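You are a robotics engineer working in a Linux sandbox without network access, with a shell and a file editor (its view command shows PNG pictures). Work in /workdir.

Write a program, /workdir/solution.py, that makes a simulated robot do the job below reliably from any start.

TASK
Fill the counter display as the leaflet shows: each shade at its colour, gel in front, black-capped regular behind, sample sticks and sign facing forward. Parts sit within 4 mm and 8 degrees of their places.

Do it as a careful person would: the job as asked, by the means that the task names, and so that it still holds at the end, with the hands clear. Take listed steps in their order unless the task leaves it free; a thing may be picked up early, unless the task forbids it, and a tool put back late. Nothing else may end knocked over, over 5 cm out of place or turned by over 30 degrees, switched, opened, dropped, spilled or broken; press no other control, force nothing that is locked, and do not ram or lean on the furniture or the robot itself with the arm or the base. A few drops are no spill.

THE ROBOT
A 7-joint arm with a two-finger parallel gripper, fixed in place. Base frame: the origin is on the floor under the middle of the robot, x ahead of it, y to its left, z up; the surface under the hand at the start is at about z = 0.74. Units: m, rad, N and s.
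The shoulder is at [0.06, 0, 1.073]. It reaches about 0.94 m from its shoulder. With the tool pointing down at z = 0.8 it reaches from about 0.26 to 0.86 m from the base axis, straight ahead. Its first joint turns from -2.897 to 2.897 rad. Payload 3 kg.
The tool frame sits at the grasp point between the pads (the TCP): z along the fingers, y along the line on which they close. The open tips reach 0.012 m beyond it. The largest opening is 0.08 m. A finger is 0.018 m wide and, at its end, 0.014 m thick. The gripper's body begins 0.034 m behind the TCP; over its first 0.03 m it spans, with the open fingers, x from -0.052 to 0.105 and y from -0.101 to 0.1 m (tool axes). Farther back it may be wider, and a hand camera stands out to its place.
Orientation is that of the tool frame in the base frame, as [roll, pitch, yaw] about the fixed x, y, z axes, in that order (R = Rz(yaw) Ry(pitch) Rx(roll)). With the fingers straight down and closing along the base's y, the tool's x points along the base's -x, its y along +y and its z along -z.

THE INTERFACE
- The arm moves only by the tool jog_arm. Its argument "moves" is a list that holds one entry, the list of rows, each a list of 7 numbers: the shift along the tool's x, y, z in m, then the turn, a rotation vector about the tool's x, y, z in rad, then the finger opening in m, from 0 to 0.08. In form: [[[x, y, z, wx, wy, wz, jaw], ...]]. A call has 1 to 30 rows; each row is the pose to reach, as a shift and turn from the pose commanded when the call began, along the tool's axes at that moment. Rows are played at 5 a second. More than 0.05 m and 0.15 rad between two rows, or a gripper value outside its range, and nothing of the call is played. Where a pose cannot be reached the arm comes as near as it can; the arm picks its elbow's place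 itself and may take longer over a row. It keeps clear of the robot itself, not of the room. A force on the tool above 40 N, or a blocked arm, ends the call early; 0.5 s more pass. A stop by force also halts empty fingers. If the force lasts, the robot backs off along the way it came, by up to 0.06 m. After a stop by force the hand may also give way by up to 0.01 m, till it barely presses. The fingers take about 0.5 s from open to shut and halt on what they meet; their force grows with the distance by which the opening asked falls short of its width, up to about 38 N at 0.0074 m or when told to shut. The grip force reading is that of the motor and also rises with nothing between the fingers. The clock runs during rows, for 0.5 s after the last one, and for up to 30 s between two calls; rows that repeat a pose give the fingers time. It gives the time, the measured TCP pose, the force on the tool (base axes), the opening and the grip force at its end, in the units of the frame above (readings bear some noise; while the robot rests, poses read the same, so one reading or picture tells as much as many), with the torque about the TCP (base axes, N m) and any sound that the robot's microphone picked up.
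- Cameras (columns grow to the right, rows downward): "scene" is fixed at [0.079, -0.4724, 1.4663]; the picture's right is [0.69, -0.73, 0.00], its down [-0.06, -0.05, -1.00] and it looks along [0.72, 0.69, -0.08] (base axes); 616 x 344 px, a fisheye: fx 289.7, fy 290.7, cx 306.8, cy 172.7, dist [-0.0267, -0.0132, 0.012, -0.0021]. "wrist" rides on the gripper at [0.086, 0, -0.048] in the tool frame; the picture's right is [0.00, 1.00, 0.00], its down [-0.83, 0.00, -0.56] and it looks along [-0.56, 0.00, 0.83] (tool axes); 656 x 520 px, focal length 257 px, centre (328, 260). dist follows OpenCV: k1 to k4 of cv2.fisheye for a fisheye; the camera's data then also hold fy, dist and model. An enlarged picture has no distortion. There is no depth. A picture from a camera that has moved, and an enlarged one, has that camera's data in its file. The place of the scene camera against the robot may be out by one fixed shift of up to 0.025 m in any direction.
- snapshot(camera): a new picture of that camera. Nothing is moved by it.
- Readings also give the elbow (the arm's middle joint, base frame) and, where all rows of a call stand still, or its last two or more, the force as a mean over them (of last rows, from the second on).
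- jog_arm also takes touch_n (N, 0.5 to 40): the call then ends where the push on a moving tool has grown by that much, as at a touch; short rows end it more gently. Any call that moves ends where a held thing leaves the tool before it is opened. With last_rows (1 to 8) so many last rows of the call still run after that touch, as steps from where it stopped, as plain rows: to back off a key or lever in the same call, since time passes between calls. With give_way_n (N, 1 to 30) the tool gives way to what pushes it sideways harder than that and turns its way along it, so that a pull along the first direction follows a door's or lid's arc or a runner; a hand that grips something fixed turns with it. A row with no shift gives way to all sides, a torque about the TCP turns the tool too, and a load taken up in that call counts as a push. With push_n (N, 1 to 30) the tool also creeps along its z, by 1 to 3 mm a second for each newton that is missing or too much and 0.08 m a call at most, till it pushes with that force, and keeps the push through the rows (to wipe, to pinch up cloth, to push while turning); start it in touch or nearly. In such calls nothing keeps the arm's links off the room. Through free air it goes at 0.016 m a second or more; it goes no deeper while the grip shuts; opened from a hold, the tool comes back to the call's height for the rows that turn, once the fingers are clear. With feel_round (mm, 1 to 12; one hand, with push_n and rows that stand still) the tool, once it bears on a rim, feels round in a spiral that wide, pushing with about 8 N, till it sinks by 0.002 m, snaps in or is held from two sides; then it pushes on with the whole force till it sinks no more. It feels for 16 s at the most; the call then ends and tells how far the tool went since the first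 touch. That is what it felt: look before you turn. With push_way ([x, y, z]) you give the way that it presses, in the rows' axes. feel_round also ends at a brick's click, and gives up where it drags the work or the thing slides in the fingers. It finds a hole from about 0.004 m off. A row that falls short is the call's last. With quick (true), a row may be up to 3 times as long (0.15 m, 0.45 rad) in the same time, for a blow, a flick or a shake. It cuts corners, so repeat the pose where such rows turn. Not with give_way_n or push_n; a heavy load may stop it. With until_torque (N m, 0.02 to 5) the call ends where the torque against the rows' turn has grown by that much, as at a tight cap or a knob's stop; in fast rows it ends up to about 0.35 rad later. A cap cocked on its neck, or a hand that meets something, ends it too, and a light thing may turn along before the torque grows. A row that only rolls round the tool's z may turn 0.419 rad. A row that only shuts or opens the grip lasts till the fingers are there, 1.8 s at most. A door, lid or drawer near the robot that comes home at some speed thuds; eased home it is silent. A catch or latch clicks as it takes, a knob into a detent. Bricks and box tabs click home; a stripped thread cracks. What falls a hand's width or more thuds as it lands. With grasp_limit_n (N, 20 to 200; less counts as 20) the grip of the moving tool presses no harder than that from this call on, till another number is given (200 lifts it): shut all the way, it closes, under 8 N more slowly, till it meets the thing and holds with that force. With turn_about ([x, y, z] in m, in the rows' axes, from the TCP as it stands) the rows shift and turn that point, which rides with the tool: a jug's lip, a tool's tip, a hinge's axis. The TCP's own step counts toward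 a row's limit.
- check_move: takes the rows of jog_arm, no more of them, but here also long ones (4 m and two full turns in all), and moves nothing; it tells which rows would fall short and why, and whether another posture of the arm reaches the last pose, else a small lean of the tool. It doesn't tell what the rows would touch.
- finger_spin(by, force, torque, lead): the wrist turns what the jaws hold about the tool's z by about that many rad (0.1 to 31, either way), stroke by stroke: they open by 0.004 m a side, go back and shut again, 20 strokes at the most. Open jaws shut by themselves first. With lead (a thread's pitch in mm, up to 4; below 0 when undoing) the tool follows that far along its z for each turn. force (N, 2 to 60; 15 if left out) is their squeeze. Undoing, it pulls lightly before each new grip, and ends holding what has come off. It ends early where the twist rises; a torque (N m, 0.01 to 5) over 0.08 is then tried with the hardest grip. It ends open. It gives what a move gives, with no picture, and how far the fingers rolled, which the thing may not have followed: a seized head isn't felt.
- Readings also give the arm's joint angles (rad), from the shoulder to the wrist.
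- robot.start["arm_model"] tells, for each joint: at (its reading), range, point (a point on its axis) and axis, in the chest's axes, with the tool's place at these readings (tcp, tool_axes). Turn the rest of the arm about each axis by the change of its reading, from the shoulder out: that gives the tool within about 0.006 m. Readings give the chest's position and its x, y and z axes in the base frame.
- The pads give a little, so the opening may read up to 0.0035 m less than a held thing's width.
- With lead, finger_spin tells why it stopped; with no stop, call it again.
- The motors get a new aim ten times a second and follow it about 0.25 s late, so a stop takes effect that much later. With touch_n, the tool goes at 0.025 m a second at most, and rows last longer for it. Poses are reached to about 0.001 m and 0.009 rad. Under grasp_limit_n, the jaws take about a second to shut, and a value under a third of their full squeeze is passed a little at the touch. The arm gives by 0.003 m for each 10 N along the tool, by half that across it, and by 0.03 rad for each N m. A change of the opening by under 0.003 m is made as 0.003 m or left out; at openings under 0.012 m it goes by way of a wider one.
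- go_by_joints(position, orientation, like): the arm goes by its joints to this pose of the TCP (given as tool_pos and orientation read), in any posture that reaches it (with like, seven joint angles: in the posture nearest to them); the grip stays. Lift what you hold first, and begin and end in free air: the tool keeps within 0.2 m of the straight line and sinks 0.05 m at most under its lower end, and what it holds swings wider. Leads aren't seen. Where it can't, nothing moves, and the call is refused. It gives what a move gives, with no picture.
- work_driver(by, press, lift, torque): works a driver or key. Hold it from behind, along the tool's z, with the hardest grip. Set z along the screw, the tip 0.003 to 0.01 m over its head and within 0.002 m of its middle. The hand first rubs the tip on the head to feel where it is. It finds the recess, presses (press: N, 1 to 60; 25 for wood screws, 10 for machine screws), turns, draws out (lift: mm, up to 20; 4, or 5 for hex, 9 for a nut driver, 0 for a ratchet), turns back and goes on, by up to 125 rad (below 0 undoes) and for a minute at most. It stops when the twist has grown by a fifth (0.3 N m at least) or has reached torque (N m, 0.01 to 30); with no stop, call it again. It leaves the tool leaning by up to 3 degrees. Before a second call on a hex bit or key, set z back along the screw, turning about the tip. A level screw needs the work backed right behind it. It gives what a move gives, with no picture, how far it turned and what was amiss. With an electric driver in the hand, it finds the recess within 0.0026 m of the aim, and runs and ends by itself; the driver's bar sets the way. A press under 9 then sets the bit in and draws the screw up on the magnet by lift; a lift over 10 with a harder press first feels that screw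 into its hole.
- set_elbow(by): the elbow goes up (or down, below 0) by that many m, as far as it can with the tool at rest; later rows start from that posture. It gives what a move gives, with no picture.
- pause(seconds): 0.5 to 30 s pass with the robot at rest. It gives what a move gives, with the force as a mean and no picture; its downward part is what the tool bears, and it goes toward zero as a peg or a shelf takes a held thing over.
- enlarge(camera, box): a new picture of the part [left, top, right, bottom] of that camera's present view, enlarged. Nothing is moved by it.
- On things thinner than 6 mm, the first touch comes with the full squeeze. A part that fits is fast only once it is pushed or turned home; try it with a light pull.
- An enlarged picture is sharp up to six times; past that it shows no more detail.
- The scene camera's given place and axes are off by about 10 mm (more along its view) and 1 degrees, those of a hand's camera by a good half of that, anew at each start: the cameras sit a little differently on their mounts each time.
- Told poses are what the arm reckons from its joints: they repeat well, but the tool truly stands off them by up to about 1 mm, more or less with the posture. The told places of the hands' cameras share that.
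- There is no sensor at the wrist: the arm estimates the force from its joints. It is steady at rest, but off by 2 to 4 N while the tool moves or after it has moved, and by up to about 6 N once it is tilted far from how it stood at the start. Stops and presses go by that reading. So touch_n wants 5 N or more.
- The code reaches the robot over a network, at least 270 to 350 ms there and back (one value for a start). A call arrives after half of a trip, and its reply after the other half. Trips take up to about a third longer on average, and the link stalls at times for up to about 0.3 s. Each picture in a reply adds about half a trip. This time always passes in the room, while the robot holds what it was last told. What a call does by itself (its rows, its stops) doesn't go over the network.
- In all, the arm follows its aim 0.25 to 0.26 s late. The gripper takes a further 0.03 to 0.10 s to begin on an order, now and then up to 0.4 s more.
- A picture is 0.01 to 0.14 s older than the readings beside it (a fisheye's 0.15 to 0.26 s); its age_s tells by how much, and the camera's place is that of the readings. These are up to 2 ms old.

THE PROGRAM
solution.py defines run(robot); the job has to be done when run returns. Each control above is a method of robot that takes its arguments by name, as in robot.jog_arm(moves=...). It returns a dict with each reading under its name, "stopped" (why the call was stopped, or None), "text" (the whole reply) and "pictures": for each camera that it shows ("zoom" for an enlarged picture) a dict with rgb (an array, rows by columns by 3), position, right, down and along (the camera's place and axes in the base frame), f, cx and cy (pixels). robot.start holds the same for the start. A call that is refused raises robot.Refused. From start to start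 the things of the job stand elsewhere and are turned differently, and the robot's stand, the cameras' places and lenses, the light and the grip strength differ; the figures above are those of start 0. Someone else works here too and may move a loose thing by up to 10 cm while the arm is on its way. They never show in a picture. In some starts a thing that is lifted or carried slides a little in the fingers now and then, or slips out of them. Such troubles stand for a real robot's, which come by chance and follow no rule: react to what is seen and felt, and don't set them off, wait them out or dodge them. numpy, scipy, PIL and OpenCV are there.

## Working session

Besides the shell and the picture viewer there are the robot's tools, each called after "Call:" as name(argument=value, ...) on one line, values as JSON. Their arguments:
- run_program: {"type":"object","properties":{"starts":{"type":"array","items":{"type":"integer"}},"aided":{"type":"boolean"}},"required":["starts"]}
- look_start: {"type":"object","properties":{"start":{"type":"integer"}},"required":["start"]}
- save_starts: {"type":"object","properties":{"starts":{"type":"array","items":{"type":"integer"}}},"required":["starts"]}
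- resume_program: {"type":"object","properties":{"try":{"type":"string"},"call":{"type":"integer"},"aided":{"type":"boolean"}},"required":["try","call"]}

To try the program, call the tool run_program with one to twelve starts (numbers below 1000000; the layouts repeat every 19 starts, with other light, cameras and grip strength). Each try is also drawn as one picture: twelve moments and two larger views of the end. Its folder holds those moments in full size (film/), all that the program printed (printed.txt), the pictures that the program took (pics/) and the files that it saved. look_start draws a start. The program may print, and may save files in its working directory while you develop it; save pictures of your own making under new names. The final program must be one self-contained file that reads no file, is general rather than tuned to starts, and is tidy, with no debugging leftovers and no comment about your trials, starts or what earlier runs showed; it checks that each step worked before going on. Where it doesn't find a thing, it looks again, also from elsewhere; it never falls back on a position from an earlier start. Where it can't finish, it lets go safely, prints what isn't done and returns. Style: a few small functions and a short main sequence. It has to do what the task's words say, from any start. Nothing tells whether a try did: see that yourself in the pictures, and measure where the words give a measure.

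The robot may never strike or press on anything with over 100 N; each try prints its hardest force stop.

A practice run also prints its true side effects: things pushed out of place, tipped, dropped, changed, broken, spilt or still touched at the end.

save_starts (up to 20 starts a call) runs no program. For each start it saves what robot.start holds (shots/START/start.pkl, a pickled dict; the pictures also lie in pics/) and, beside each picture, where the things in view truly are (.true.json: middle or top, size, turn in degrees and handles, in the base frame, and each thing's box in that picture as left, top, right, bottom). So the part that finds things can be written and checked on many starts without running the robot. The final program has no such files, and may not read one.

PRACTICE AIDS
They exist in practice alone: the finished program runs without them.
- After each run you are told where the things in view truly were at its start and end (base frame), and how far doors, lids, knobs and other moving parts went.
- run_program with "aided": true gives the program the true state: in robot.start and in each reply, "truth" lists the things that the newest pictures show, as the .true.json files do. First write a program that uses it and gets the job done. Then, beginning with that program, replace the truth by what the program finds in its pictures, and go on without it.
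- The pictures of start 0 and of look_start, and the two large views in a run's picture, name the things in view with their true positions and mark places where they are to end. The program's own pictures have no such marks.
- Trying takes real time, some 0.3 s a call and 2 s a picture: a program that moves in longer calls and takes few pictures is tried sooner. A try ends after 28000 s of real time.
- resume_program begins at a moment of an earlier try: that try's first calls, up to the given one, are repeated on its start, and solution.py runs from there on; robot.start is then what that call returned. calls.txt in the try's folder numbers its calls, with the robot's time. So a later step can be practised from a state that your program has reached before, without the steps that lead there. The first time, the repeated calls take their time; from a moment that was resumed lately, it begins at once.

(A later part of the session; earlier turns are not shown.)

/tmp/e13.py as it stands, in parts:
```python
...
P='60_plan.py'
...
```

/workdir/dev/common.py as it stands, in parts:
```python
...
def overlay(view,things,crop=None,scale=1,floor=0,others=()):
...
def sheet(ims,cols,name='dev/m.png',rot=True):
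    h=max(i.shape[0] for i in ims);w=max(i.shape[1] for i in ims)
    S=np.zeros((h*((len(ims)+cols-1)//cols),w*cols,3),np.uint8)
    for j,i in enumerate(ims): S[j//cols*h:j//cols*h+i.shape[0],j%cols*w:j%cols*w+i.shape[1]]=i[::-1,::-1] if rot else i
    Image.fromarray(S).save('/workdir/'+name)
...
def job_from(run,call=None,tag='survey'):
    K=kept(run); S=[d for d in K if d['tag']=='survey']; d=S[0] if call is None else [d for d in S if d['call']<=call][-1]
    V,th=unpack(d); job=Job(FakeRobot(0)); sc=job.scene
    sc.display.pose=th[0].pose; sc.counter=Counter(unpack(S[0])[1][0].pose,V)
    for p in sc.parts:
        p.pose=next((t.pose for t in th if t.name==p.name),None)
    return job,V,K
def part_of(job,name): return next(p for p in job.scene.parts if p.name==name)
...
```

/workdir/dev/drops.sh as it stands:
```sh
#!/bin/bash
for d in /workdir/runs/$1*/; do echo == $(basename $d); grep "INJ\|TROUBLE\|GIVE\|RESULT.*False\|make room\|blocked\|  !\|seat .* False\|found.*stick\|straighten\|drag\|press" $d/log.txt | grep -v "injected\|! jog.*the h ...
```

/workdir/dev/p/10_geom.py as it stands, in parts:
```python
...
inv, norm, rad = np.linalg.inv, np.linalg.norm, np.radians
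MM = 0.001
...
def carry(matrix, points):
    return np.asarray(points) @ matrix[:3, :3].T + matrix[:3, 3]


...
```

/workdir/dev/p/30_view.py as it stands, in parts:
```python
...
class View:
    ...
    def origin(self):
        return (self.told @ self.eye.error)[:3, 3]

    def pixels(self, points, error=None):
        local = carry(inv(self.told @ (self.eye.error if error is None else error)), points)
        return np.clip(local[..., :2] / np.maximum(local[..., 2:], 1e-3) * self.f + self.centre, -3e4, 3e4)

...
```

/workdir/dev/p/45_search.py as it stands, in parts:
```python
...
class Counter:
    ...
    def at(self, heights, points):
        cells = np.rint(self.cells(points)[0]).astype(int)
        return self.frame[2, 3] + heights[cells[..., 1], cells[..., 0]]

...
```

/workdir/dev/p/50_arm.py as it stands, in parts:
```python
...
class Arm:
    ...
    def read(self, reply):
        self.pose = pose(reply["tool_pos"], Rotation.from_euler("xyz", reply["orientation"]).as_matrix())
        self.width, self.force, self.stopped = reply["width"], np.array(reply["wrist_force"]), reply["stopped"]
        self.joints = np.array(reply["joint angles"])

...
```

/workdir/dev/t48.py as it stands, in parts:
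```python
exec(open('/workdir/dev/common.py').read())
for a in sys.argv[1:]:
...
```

Call:
run_program(starts=[103,107,109], aided=true)

```text
start 103: the program ran to its end; ended at 1369 s after 525 calls; force stops 0; side effects: none; picture: runs/021_start103/film.png
truly, at the start (base frame, m): stepped counter display middle [0.541, 0.413, 0.774], turned -45.0 degrees; pink gel tester middle [0.686, 0.269, 0.787], turned -45.0 degrees; pink regular tester middle [0.442, 0.605, 0.79], turned -45.0 degrees; pink sample stick middle [0.803, 0.353, 0.798], turned -45.0 degrees; orange gel tester middle [0.759, 0.133, 0.779], turned 27.0 degrees; orange regular tester middle [0.351, 0.603, 0.79], turned -11.0 degrees; orange sample stick middle [0.48, 0.675, 0.798], turned -45.0 degrees; yellow gel tester middle [0.38, 0.537, 0.787], turned -162.0 degrees; yellow regular tester middle [0.703, 0.087, 0.782], turned 142.0 degrees; yellow sample stick middle [0.833, 0.322, 0.798], turned -45.0 degrees; green gel tester middle [0.397, 0.649, 0.787], turned -79.0 degrees; green regular tester middle [0.841, 0.178, 0.754], turned 61.0 degrees; green sample stick middle [0.511, 0.645, 0.798], turned -45.0 degrees; blue gel tester middle [0.324, 0.412, 0.779], turned 110.0 degrees; blue regular tester middle [0.766, 0.289, 0.79], turned 88.0 degrees; blue sample stick middle [0.45, 0.706, 0.798], turned -45.0 degrees
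truly, at the end (base frame, m): stepped counter display middle [0.541, 0.413, 0.774], turned -45.0 degrees; pink gel tester middle [0.686, 0.269, 0.787], turned -45.0 degrees; pink regular tester middle [0.442, 0.605, 0.79], turned -45.0 degrees; pink sample stick middle [0.486, 0.515, 0.834], turned -45.0 degrees; orange gel tester middle [0.759, 0.133, 0.779], turned 27.0 degrees; orange regular tester middle [0.351, 0.603, 0.79], turned -11.0 degrees; orange sample stick middle [0.518, 0.484, 0.834], turned -45.0 degrees; yellow gel tester middle [0.38, 0.537, 0.787], turned -162.0 degrees; yellow regular tester middle [0.703, 0.087, 0.782], turned 142.0 degrees; yellow sample stick middle [0.5, 0.404, 0.79], turned -45.0 degrees; green gel tester middle [0.397, 0.649, 0.787], turned -79.0 degrees; green regular tester middle [0.841, 0.178, 0.754], turned 61.0 degrees; green sample stick middle [0.58, 0.422, 0.834], turned -45.0 degrees; blue gel tester middle [0.324, 0.412, 0.779], turned 110.0 degrees; blue regular tester middle [0.766, 0.289, 0.79], turned 88.0 degrees; blue sample stick middle [0.611, 0.391, 0.834], turned -45.0 degrees
pink stick: the arm was stopped (injected)
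orange stick: the arm was stopped (injected)
yellow stick: the arm was stopped (injected)
green stick: the arm was stopped (injected)
blue stick: the arm was stopped (injected)
purple stick: the arm was stopped (injected)

start 107: the program ran to its end; ended at 809 s after 280 calls; force stops 0; side effects: none; picture: runs/021_start107/film.png
truly, at the start (base frame, m): stepped counter display middle [0.378, -0.505, 0.774], turned -135.0 degrees; pink gel tester middle [0.233, -0.651, 0.787], turned -135.0 degrees; pink regular tester middle [0.569, -0.407, 0.79], turned -135.0 degrees; pink sample stick middle [0.318, -0.767, 0.798], turned -135.0 degrees; orange gel tester middle [0.011, -0.585, 0.779], turned -92.0 degrees; orange regular tester middle [0.585, -0.337, 0.79], turned 129.0 degrees; orange sample stick middle [0.64, -0.445, 0.798], turned -135.0 degrees; yellow gel tester middle [0.362, -0.272, 0.779], turned 115.0 degrees; yellow regular tester middle [0.073, -0.573, 0.756], turned 46.0 degrees; yellow sample stick middle [0.287, -0.798, 0.798], turned -135.0 degrees; green gel tester middle [0.644, -0.354, 0.787], turned -52.0 degrees; green regular tester middle [0.187, -0.78, 0.782], turned 27.0 degrees; green sample stick middle [0.61, -0.475, 0.798], turned -135.0 degrees; blue gel tester middle [0.515, -0.335, 0.787], turned 142.0 degrees; blue regular tester middle [0.279, -0.696, 0.79], turned -118.0 degrees; blue sample stick middle [0.67, -0.414, 0.798], turned -135.0 degrees
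truly, at the end (base frame, m): stepped counter display middle [0.378, -0.505, 0.774], turned -135.0 degrees; pink gel tester middle [0.233, -0.651, 0.787], turned -135.0 degrees; pink regular tester middle [0.569, -0.407, 0.79], turned -135.0 degrees; pink sample stick middle [0.476, -0.448, 0.834], turned -135.0 degrees; orange gel tester middle [0.011, -0.585, 0.779], turned -92.0 degrees; orange regular tester middle [0.585, -0.337, 0.79], turned 129.0 degrees; orange sample stick middle [0.445, -0.479, 0.834], turned -135.0 degrees; yellow gel tester middle [0.362, -0.272, 0.779], turned 115.0 degrees; yellow regular tester middle [0.073, -0.573, 0.756], turned 46.0 degrees; yellow sample stick middle [0.414, -0.51, 0.834], turned -135.0 degrees; green gel tester middle [0.644, -0.354, 0.787], turned -52.0 degrees; green regular tester middle [0.187, -0.78, 0.782], turned 27.0 degrees; green sample stick middle [0.384, -0.543, 0.834], turned -136.0 degrees; blue gel tester middle [0.515, -0.335, 0.787], turned 142.0 degrees; blue regular tester middle [0.279, -0.697, 0.79], turned -118.0 degrees; blue sample stick middle [0.355, -0.575, 0.834], turned -135.0 degrees
pink stick: the arm was stopped (injected)
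orange stick: the arm was stopped (injected)
yellow stick: the arm was stopped (injected)
green stick: the arm was stopped (injected)
blue stick: the arm was stopped (injected)
purple stick: the arm was stopped (injected)

start 109: the program ran to its end; ended at 1572 s after 630 calls; force stops 1, the hardest at 40 N; side effects: none; picture: runs/021_start109/film.png
truly, at the start (base frame, m): stepped counter display middle [0.24, 0.624, 0.774], turned 0.0 degrees; pink gel tester middle [0.433, 0.532, 0.787], turned -81.0 degrees; pink regular tester middle [0.035, 0.69, 0.79], turned 0.0 degrees; pink sample stick middle [0.468, 0.767, 0.798], turned 0.0 degrees; orange gel tester middle [0.608, 0.56, 0.779], turned 131.0 degrees; orange regular tester middle [-0.028, 0.625, 0.79], turned 34.0 degrees; orange sample stick middle [0.012, 0.767, 0.798], turned 0.0 degrees; yellow gel tester middle [0.029, 0.529, 0.787], turned -159.0 degrees; yellow regular tester middle [0.558, 0.481, 0.782], turned 30.0 degrees; yellow sample stick middle [0.511, 0.767, 0.798], turned 0.0 degrees; green gel tester middle [-0.043, 0.692, 0.787], turned -148.0 degrees; green regular tester middle [0.604, 0.688, 0.756], turned -89.0 degrees; green sample stick middle [0.055, 0.767, 0.798], turned 0.0 degrees; blue gel tester middle [0.079, 0.452, 0.755], turned 5.0 degrees; blue regular tester middle [0.445, 0.69, 0.79], turned 17.0 degrees; blue sample stick middle [-0.031, 0.767, 0.798], turned 0.0 degrees
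truly, at the end (base frame, m): stepped counter display middle [0.24, 0.624, 0.774], turned 0.0 degrees; pink gel tester middle [0.433, 0.532, 0.787], turned -81.0 degrees; pink regular tester middle [0.035, 0.69, 0.79], turned 0.0 degrees; orange gel tester middle [0.608, 0.56, 0.779], turned 131.0 degrees; orange regular tester middle [-0.028, 0.625, 0.79], turned 34.0 degrees; yellow gel tester middle [0.029, 0.529, 0.787], turned -159.0 degrees; yellow regular tester middle [0.558, 0.481, 0.782], turned 30.0 degrees; yellow sample stick middle [0.218, 0.658, 0.834], turned 0.0 degrees; green gel tester middle [-0.043, 0.692, 0.787], turned -148.0 degrees; green regular tester middle [0.604, 0.688, 0.756], turned -89.0 degrees; green sample stick middle [0.262, 0.658, 0.834], turned 0.0 degrees; blue gel tester middle [0.079, 0.452, 0.755], turned 5.0 degrees; blue regular tester middle [0.445, 0.69, 0.79], turned 17.0 degrees; blue sample stick middle [0.306, 0.657, 0.834], turned 0.0 degrees; purple gel tester middle [0.031, 0.59, 0.787], turned -18.0 degrees; purple regular tester middle [0.477, 0.445, 0.782], turned 44.0 degrees
pink stick: the arm was stopped (injected)
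orange stick: the arm was stopped (injected)
yellow stick: the arm was stopped (injected)
green stick: the arm was stopped (injected)
blue stick: the arm was stopped (injected)
purple stick: the arm was stopped (injected)
```

```bash
/workdir/dev/drops.sh 021_
```

```text
== 021_start103
[75]   found pink stick 0.94 [ -30.47 -102.37    1.98  -27.67 -112.75  111.19]
[116] make room ['purple regular', 'yellow regular', 'blue gel']
[180]   found orange stick 0.90 [-96.58 -56.99  41.15 112.06  -6.45  -6.91]
[349]   found yellow stick 0.48 [  4.15  51.19 210.21  79.62 105.01  61.37]
[349] GIVE UP (unseen) yellow stick
[349] RESULT yellow stick False
[384]   found green stick 0.93 [  30.33 -181.79    1.84  -85.53    0.88   -1.07]
[525]   found purple stick 0.51 [183.98 155.47   6.72  90.27   2.47   2.49]
[525] GIVE UP purple stick
[525] RESULT purple stick False
== 021_start107
[212]   found blue stick 0.58 [-269.96  142.11    8.59    0.83   -0.4    -0.  ]
== 021_start109
[40] straighten
[82]   found pink stick 0.87 [118.5  -59.57  39.85 111.21  -9.16  -4.54]
[94]   ! jog_arm stopped in row 8: the force on the tool passed its limit at 40 N (the readings are from 
[216]   found orange stick 0.85 [-113.24  -52.8    43.45  114.02   -1.03   -1.86]
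[347]   found yellow stick 0.87 [ -3.56 -71.78  35.12 106.67 -22.67 -16.52]
[478]   found green stick 0.87 [ 18.41 -24.68  43.27 -66.07  -2.83   1.99]
[630] GIVE UP purple stick
[630] RESULT purple stick False
```

```bash
cd /workdir; awk -F'[][]' '$2>=82 && $2<=98' runs/021_start109/log.txt | grep -v "seat.*True\|found [a-z]* \(reg\|gel\)" | cut -c1-150; awk -F'[][]' '$2>=600' runs/021_start109/log.txt | grep -v "seat.*True\|found [a-z]* \(reg\|gel\)" | cut -c1-150 | head; cat > dev/t49.py <<'EOF'
exec(open('/workdir/dev/common.py').read())
# run:call:x:y:z  -> crops of the survey views round a point (mm, counter frame)
ims=[]
for a in sys.argv[1:]:
    r,c,x,y,z,*n=a.split(':'); job,V,K=job_from(r,int(c)); P=carry(job.scene.counter.frame,np.array([x,y,z],float)*MM)
    th=[part_of(job,k.replace('_',' ')) for k in n]; th=[t for t in th if t.pose is not None]
    V=sorted([v for v in V if v.at(v.free,v.pixels(P[None]))[0]],key=lambda v:norm(v.origin()-P))[:4]
    for v in V: ims.append(cv2.getRectSubPix(overlay(v,th,scale=2),(320,300),tuple(map(float,v.pixels(P)*2))))
    ims+=[np.zeros((300,320,3),np.uint8)]*(4-len(V))
sheet(ims,4)
EOF
python3 dev/t49.py 021_start103:349:-22:-35:50 021_start103:525:185:120:20:purple_stick 021_start109:630:185:140:40:purple_stick
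```

```text
[82]   display 0.89 [-0.01  0.04  0.25]
[82]   found pink stick 0.87 [118.5  -59.57  39.85 111.21  -9.16  -4.54]
[82] pink stick 1.52 take (110 -118 20 h-9 t7>-19) leave (29 -195 15 h-113 t15>66)
[85]   look 0.88 [-0.01 -0.04 -0.12 -0.01  0.1  -0.  ]
[88]   dip -2.43 [ 0.3 -0.1  0.4] False
[90]   grip 11.50 [0.4 0.  0.4] [ 1.24  0.64 -0.15  2.12  0.36  0.29 -0.64]
[94]   ! jog_arm stopped in row 8: the force on the tool passed its limit at 40 N (the readings are from after the stop); the commanded pose is now th
[94]   set down 0.69
[624]   display 0.90 [ 0.   -0.09 -0.03]
[624] purple stick 2.79 take (184 150 97 h0 t18>-1) leave (110 32 133 h0 t20>0)
[625]   short: 10 would fall short: row 2 (row 2: the arm is stretched; short by 0.004 m and 0.017 rad; another posture of the arm reaches the last po
[626]   short: 4 would fall short: row 2 (row 2: the arm is stretched; short by 0.004 m and 0.017 rad; another posture of the arm reaches the last pos
[626] purple stick 2.79 take (184 150 97 h0 t18>-1) leave (110 32 133 h0 t20>0)
[627]   short: 10 would fall short: row 2 (row 2: the arm is stretched; short by 0.004 m and 0.017 rad; another posture of the arm reaches the last po
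[628]   short: 4 would fall short: row 2 (row 2: the arm is stretched; short by 0.004 m and 0.017 rad; another posture of the arm reaches the last pos
[628] purple stick 2.79 take (184 150 97 h0 t18>-1) leave (110 32 133 h0 t20>0)
[629]   short: 10 would fall short: row 2 (row 2: the arm is stretched; short by 0.004 m and 0.017 rad; another posture of the arm reaches the last po
[630]   short: 4 would fall short: row 2 (row 2: the arm is stretched; short by 0.004 m and 0.017 rad; another posture of the arm reaches the last pos
```

View /workdir/dev/m.png

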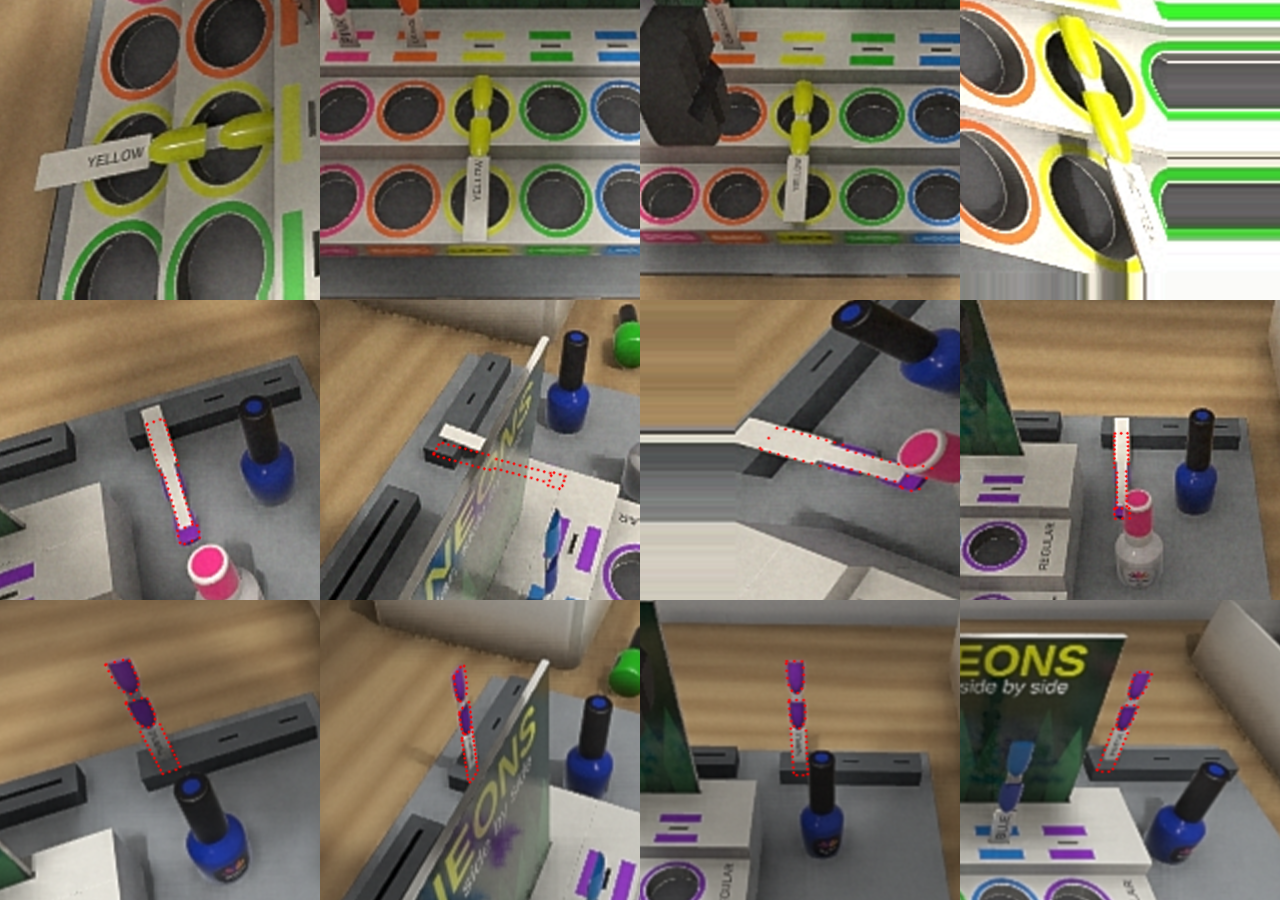

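```bash
cd /workdir/dev; ls; wc -l p/*; cat p/45_search.py
```

```text
brief.sh
build.sh
cols.py
common.py
drops.sh
ed.py
flow.sh
geo.py
hand.py
lib0.py
m.png
m2.png
m3.png
mont.py
ortho.py
p
p_bak012
p_bak013
p_bak016
p_bak020
sheet.py
sheet_s0.png
sheet_s12.png
sheet_w0.png
sheet_w12.png
sheet_w18.png
sheet_w6.png
show.py
sur.pkl
t1.py
t10.py
t11.py
t12.py
t13.py
t14.py
t15.py
t16.py
t17.py
t18.py
t2.py
t20.py
t21.py
t22.py
t23.py
t24.py
t25.py
t26.py
t27.py
t28.py
t29.py
t3.py
t30.py
t31.py
t32.py
t33.py
t34.py
t35.py
t36.py
t37.py
t38.py
t39.py
t4.py
t40.py
t41.py
t42.py
t43.py
t44.py
t45.py
t46.py
t47.py
t48.py
t49.py
t5.py
t6.py
t7.py
t8.py
t9.py
truths.py
x1.py
x11.npy
x2.py
x_common.py
x_drop.py
x_drop1.py
x_drop2.py
x_drop3.py
x_flip.py
x_log.py
x_sign.py
   71 p/10_geom.py
  127 p/20_shapes.py
  178 p/30_view.py
   53 p/40_find.py
  206 p/45_search.py
  150 p/50_arm.py
  138 p/60_plan.py
  501 p/70_job.py
 1424 total


def painted(views, paint, points):
    """For each point, the sum of this paint over the views and the number of views that show it."""
    total = shown = 0
    for view in views:
        spots = view.pixels(points)
        free = view.at(view.free, spots)
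        total, shown = total + view.at(view.paint(paint), spots) * free, shown + free
    return total, shown


def likeness(views, thing, places, white="white"):
    """For each place, how well the thing's large pieces would show their paints there, from 0 to 1."""
    places, chance = np.array(places), np.random.default_rng(0)
    result, sides = np.zeros(len(places)), thing.side(places, np.mean([view.origin() for view in views], axis=0))
    for side in np.unique(sides):
        scores, some = [], places[sides == side]
        for paint, points in thing.looks[side]:
            if np.ptp(points[:, 0]) > 0 and (np.ptp(points[:, 2]) > 15 * MM or thing.kind == "stick"):
                middle = (points.min(0) + points.max(0)) / 2
                probes = middle + (chance.choice(points, 24) - middle) * chance.uniform(0.45, 0.95, (24, 1))
                probes = probes @ some[:, :3, :3].transpose(0, 2, 1) + some[:, None, :3, 3]
                total, shown = painted(views, white if paint == "white" else paint, probes)
                scores.append(total.sum(1) / (shown.sum(1) + 3))
        result[sides == side] = np.prod(scores, axis=0) ** (1 / len(scores))
    return result


def disc(radius):
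    size = 2 * round(radius / CELL) + 1
    return cv2.getStructuringElement(cv2.MORPH_ELLIPSE, (size, size))


class Counter:
    """A map of the counter: the heights of the clutter, and of the fringe (its margin, and cloth) that is best avoided."""

    def __init__(self, frame, views):
        self.frame, self.corner = frame, np.array([-0.65, -0.45])
        x, y = np.meshgrid(np.arange(650) * CELL + self.corner[0], np.arange(420) * CELL + self.corner[1])
        self.grid = carry(frame, np.dstack([x, y, 0 * x]))
        self.board = self.draw(np.zeros(x.shape, np.float32), frame, board_shape()[:1])
        (wood, shown), (cloth, _) = painted(views, "wood", self.grid), painted(views, "cloth", self.grid)
        cloth = cv2.morphologyEx(np.uint8(cloth > 0.7 * shown), cv2.MORPH_OPEN, disc(0.004))
        hidden = np.uint8((wood < 0.4) & (shown > 0) & (self.board == 0) & (cv2.dilate(cloth, disc(0.02)) == 0))
        bulky = hidden & cv2.dilate(cv2.erode(hidden, disc(0.03)), disc(0.048))
        # The leaflet slopes up to the wall; at the front, the wood only ends at the counter's edge.
        tall = np.where(y > -0.2, np.maximum(0.1, 1.55 * (y - 0.185)), 0.013)
        self.clutter = np.float32(np.where(y > 0.29, 1, cv2.erode(bulky, disc(0.014)) * tall))
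        self.fringe = np.maximum(cv2.dilate(bulky, np.ones((13, 13))) * tall, cloth * 0.03) + (y > 0.29)

    def cells(self, points):
        """Column and row in the map, and height over the counter."""
        local = carry(inv(self.frame), points)
        return np.clip((local[..., :2] - self.corner) / CELL, 0, np.array(self.grid.shape[1::-1]) - 1), local[..., 2]

    def at(self, heights, points):
        cells = np.rint(self.cells(points)[0]).astype(int)
        return self.frame[2, 3] + heights[cells[..., 1], cells[..., 0]]

    def floor(self, point):
        return self.at(self.board, point)

    def draw(self, heights, place, pieces):
        for piece in pieces:
            cells, z = self.cells(carry(place, piece.points))
            layer = np.zeros_like(heights)
            cv2.fillConvexPoly(layer, cv2.convexHull(np.int32(cells * 16)), float(z.max()), shift=4)
            np.maximum(heights, layer, out=heights)
        return heights


def map_strays(view, paint, others):
    """Adds two maps to a view: the paint where no known thing accounts for it, and white that stands out."""
    stray, least, display = view.paint(paint).copy(), view.rgb.min(2), others[0].pose
    ridges = ramp(least / (cv2.morphologyEx(least, cv2.MORPH_OPEN, np.ones((45, 45))) + 0.01), 1.1, 1.4) - 0.4
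    for step in steps_shape():
        view.blank(ridges, carry(display, step.points), 1)
    view.blank(stray, carry(display, box(None, (-135, 135), (-80,), (10, 28)).points), 1)  # the name plates
    for other in others:
        for piece in other.pieces:
            if piece.paint == paint != "leaf":
                view.blank(stray, carry(other.pose, piece.points), 3)
    view.maps.update(stray=stray, chalk=view.paint("white") * (0.58 + 0.7 * ridges))


def patches(views, counter, heights):
    """Points at these heights at which the views agree on a stray patch of paint, the clearest first."""
    grid, layers = counter.grid[::2, ::2] + UP * np.reshape(heights, (-1, 1, 1, 1)), []
    for level in grid:
        total, shown = painted(views, "stray", level)
        layer = np.float32(total / (shown + 1))
        layers.append(cv2.GaussianBlur(layer, (0, 0), 1.2) - 0.7 * cv2.GaussianBlur(layer, (0, 0), 6))
    layers = np.array(layers) * (counter.fringe[::2, ::2] < 0.05)
    peaks = (layers > 0.04) & (layers == maximum_filter(layers, 5))
    return grid[peaks][np.argsort(-layers[peaks])]


# Leans in degrees, from the likeliest on; how many guesses are tried, unless a match is known, till one is good enough.
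STANDING, LYING, LEANING = [0], [90], range(10, 131, 10)
SEARCHES = [(STANDING, 8, 0.6, 0.6), (LYING, 10, 0.55, 0.7), (LEANING, 40, 0.58, 0.76)]


def spine(thing, places):
    """Points along a thing's axis, for a pose or for many."""
    return places[..., None, :3, 3] + places[..., None, :3, 2] * np.linspace(0.1, 0.9, 5)[:, None] * thing.length


def stances(thing, counter, leans):
    """Families of poses, each with its likelihood, that have the thing's coloured piece at the origin."""
    coloured = [piece.points for look in thing.looks for piece in look if piece.paint not in ("white", "dark")]
    anchors = [shift(*(points.min(0) + points.max(0)) / -2) for points in coloured]
    if leans is STANDING:
        return [(np.array([pose(axes=counter.frame[:3, :3]) @ turn(z=np.pi * k) @ anchors[0]]), 1) for k in range(len(thing.looks))]
    axes = np.array([turn(z=rad(heading)) @ turn(x=rad(lean)) for lean in leans for heading in range(0, 360, 6)])
    if thing.bottle:
        return [(axes @ anchors[0], 1)]
    return [(axes @ turn(z=rad(roll)) @ anchors[anchor], odds)
            for roll, anchor, odds in ((0, 2, 1), (180, 1, 1), (90, 1, 0.6), (270, 1, 0.6))]


def guesses(views, thing, counter, others, leans):
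    """Poses in free space that put the thing's coloured piece on a patch of its colour, the likeliest first."""
    families, found, standing = stances(thing, counter, leans), [], leans is STANDING
    if standing:
        heights = BOARD / (1 + thing.bottle) - families[0][0][0, 2, 3]
    else:
        heights = np.arange(0.004, 0.17, 0.006) if leans is LEANING else 0.018 if thing.bottle else 0.005
    for view in views:
        map_strays(view, thing.shade or "leaf", others)
    spots = patches(views, counter, heights)[:25 if standing else 12]
    ground = counter.draw(counter.board + counter.clutter, others[0].pose, steps_shape())
    props = cv2.dilate(Relief(counter, others).heights, disc(0.008))
    taken = np.vstack([spine(other, other.pose) for other in others])
    for (k, spot), (family, odds) in itertools.product(enumerate(spots), families):
        places = shift(*spot) @ family
        lines = spine(thing, places)
        free = (lines[..., 2] - counter.at(ground, lines)).min(1) > -0.01
        free &= norm(lines[:, :, None] - taken, axis=-1).min((1, 2)) > 0.014
        places, lines = places[free], lines[free]
        gaps = np.maximum(lines[..., 2] - counter.at(props, lines) - (0.018 if thing.bottle else 0.006), 0)
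        floating = 0 if standing else gaps[:, :3].min(1) + gaps[:, 2:].min(1)  # both halves must rest on something
        scores = likeness(views, thing, places, "chalk") * np.exp(-floating / 0.02)
        for rank in range(3):
            if np.any(scores > 0.05):
                best = np.argmax(scores)
                found.append((scores[best] * odds * 0.8 ** rank * (1 if standing else 0.9 ** k), places[best]))
                scores = scores * (np.abs(lines - lines[best]).max((1, 2)) > 0.014)
    return [place for _, place in sorted(found, key=lambda pair: -pair[0])]


def level_frame(place, at=0.0):
    """The frame, this far along a leaning part, with z along it, x level and y downward."""
    return along(carry(place, UP * at), place[:3, 2], np.cross(place[:3, 2], UP))


def pivot_of(thing, place):
    return shift(*carry(place, thing.middle)) if lean_of(place) < STANDS else level_frame(place, thing.length / 2)


def climb(views, thing, place, aloft=False):
    """Slides and turns a guess, and if it is aloft also lifts and tips it, to where its paints match best."""
    chance, size = np.random.default_rng(0), np.ptp(thing.points, axis=0).max()
    freedom = ((size, size, 0, 0, 0, 2 * (thing.kind == "sign")) if lean_of(place) < STANDS
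               else (size, size * aloft, size, 2 * aloft, 2, 0))
    for spread in (0.1, 0.07, 0.05, 0.035, 0.025):
        pivot = pivot_of(thing, place)
        steps = chance.normal(size=(120, 6)) * spread * freedom
        places = [place] + [pivot @ from_vector(step) @ inv(pivot) @ place for step in steps]
        place = places[np.argmax(likeness(views, thing, places))]
    return place


def refit(views, thing, place, counter, others):
    """Fits a part that rests near this place; gives its pose and the share of its outline that was seen."""
    floor, hidden = counter.floor(place[:3, 3]), 0.0
    if lean_of(place) >= STANDS:
        doubt = (8, 3, 8, 5, 8, 0.5) if thing.bottle or len(views) > 1 else (8, 1, 8, 0.2, 8, 0.5)
    elif np.all(np.abs((inv(others[0].pose) @ place)[:2, 3]) < (0.158, 0.08)):  # in the display
        doubt, hidden = (2, 2, 3, 2, 2, 0.3), place[2, 3] + ROWS[thing.kind][2] * MM
    elif thing.bottle:
        place, doubt = raised(place, floor - place[2, 3]), (8, 8, 0.3, 0.2, 0.2, 0.1)
    else:  # in a rack
        place, hidden = raised(place, floor - place[2, 3]), floor + 0.02
        doubt = (8, 8, 0.3, 2, 2, 4 if thing.kind == "sign" else 0.3)
    starts = [place]
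    if thing.kind == "sign":  # in a slot, it leans either way
        starts = [along(place[:3, 3], UP, place[:3, 0]) @ turn(x=rad(lean)) for lean in (0, 3, -3)]
    reaches = (10, 6, 3, 2, 1.5, 1) if doubt[0] > 2 else (6, 4, 2, 1.5, 1)
    return max((fit(views, thing, start, doubt, others, pivot_of(thing, start), reaches, hidden) for start in starts),
               key=lambda pair: pair[1])


def find(views, thing, counter, others):
    """The pose of a part that stands, lies or leans anywhere on the counter, and how well it matches."""
    def judged(guess):
        place, share = refit(views, thing, guess, counter, others)
        return place, np.sqrt(share * likeness(views, thing, [place])[0])

    best = (None, 0.0) if thing.pose is None else judged(thing.pose)
    for leans, tries, known, enough in SEARCHES[:1] if thing.kind == "sign" else SEARCHES:
        for guess in guesses(views, thing, counter, others, leans)[:tries] if best[1] <= known else ():
            if best[1] <= enough:
                start = climb(views, thing, guess, leans is LEANING) if leans is STANDING or thing.bottle else guess
                best = max(best, judged(start), key=lambda pair: pair[1])
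    return best
```

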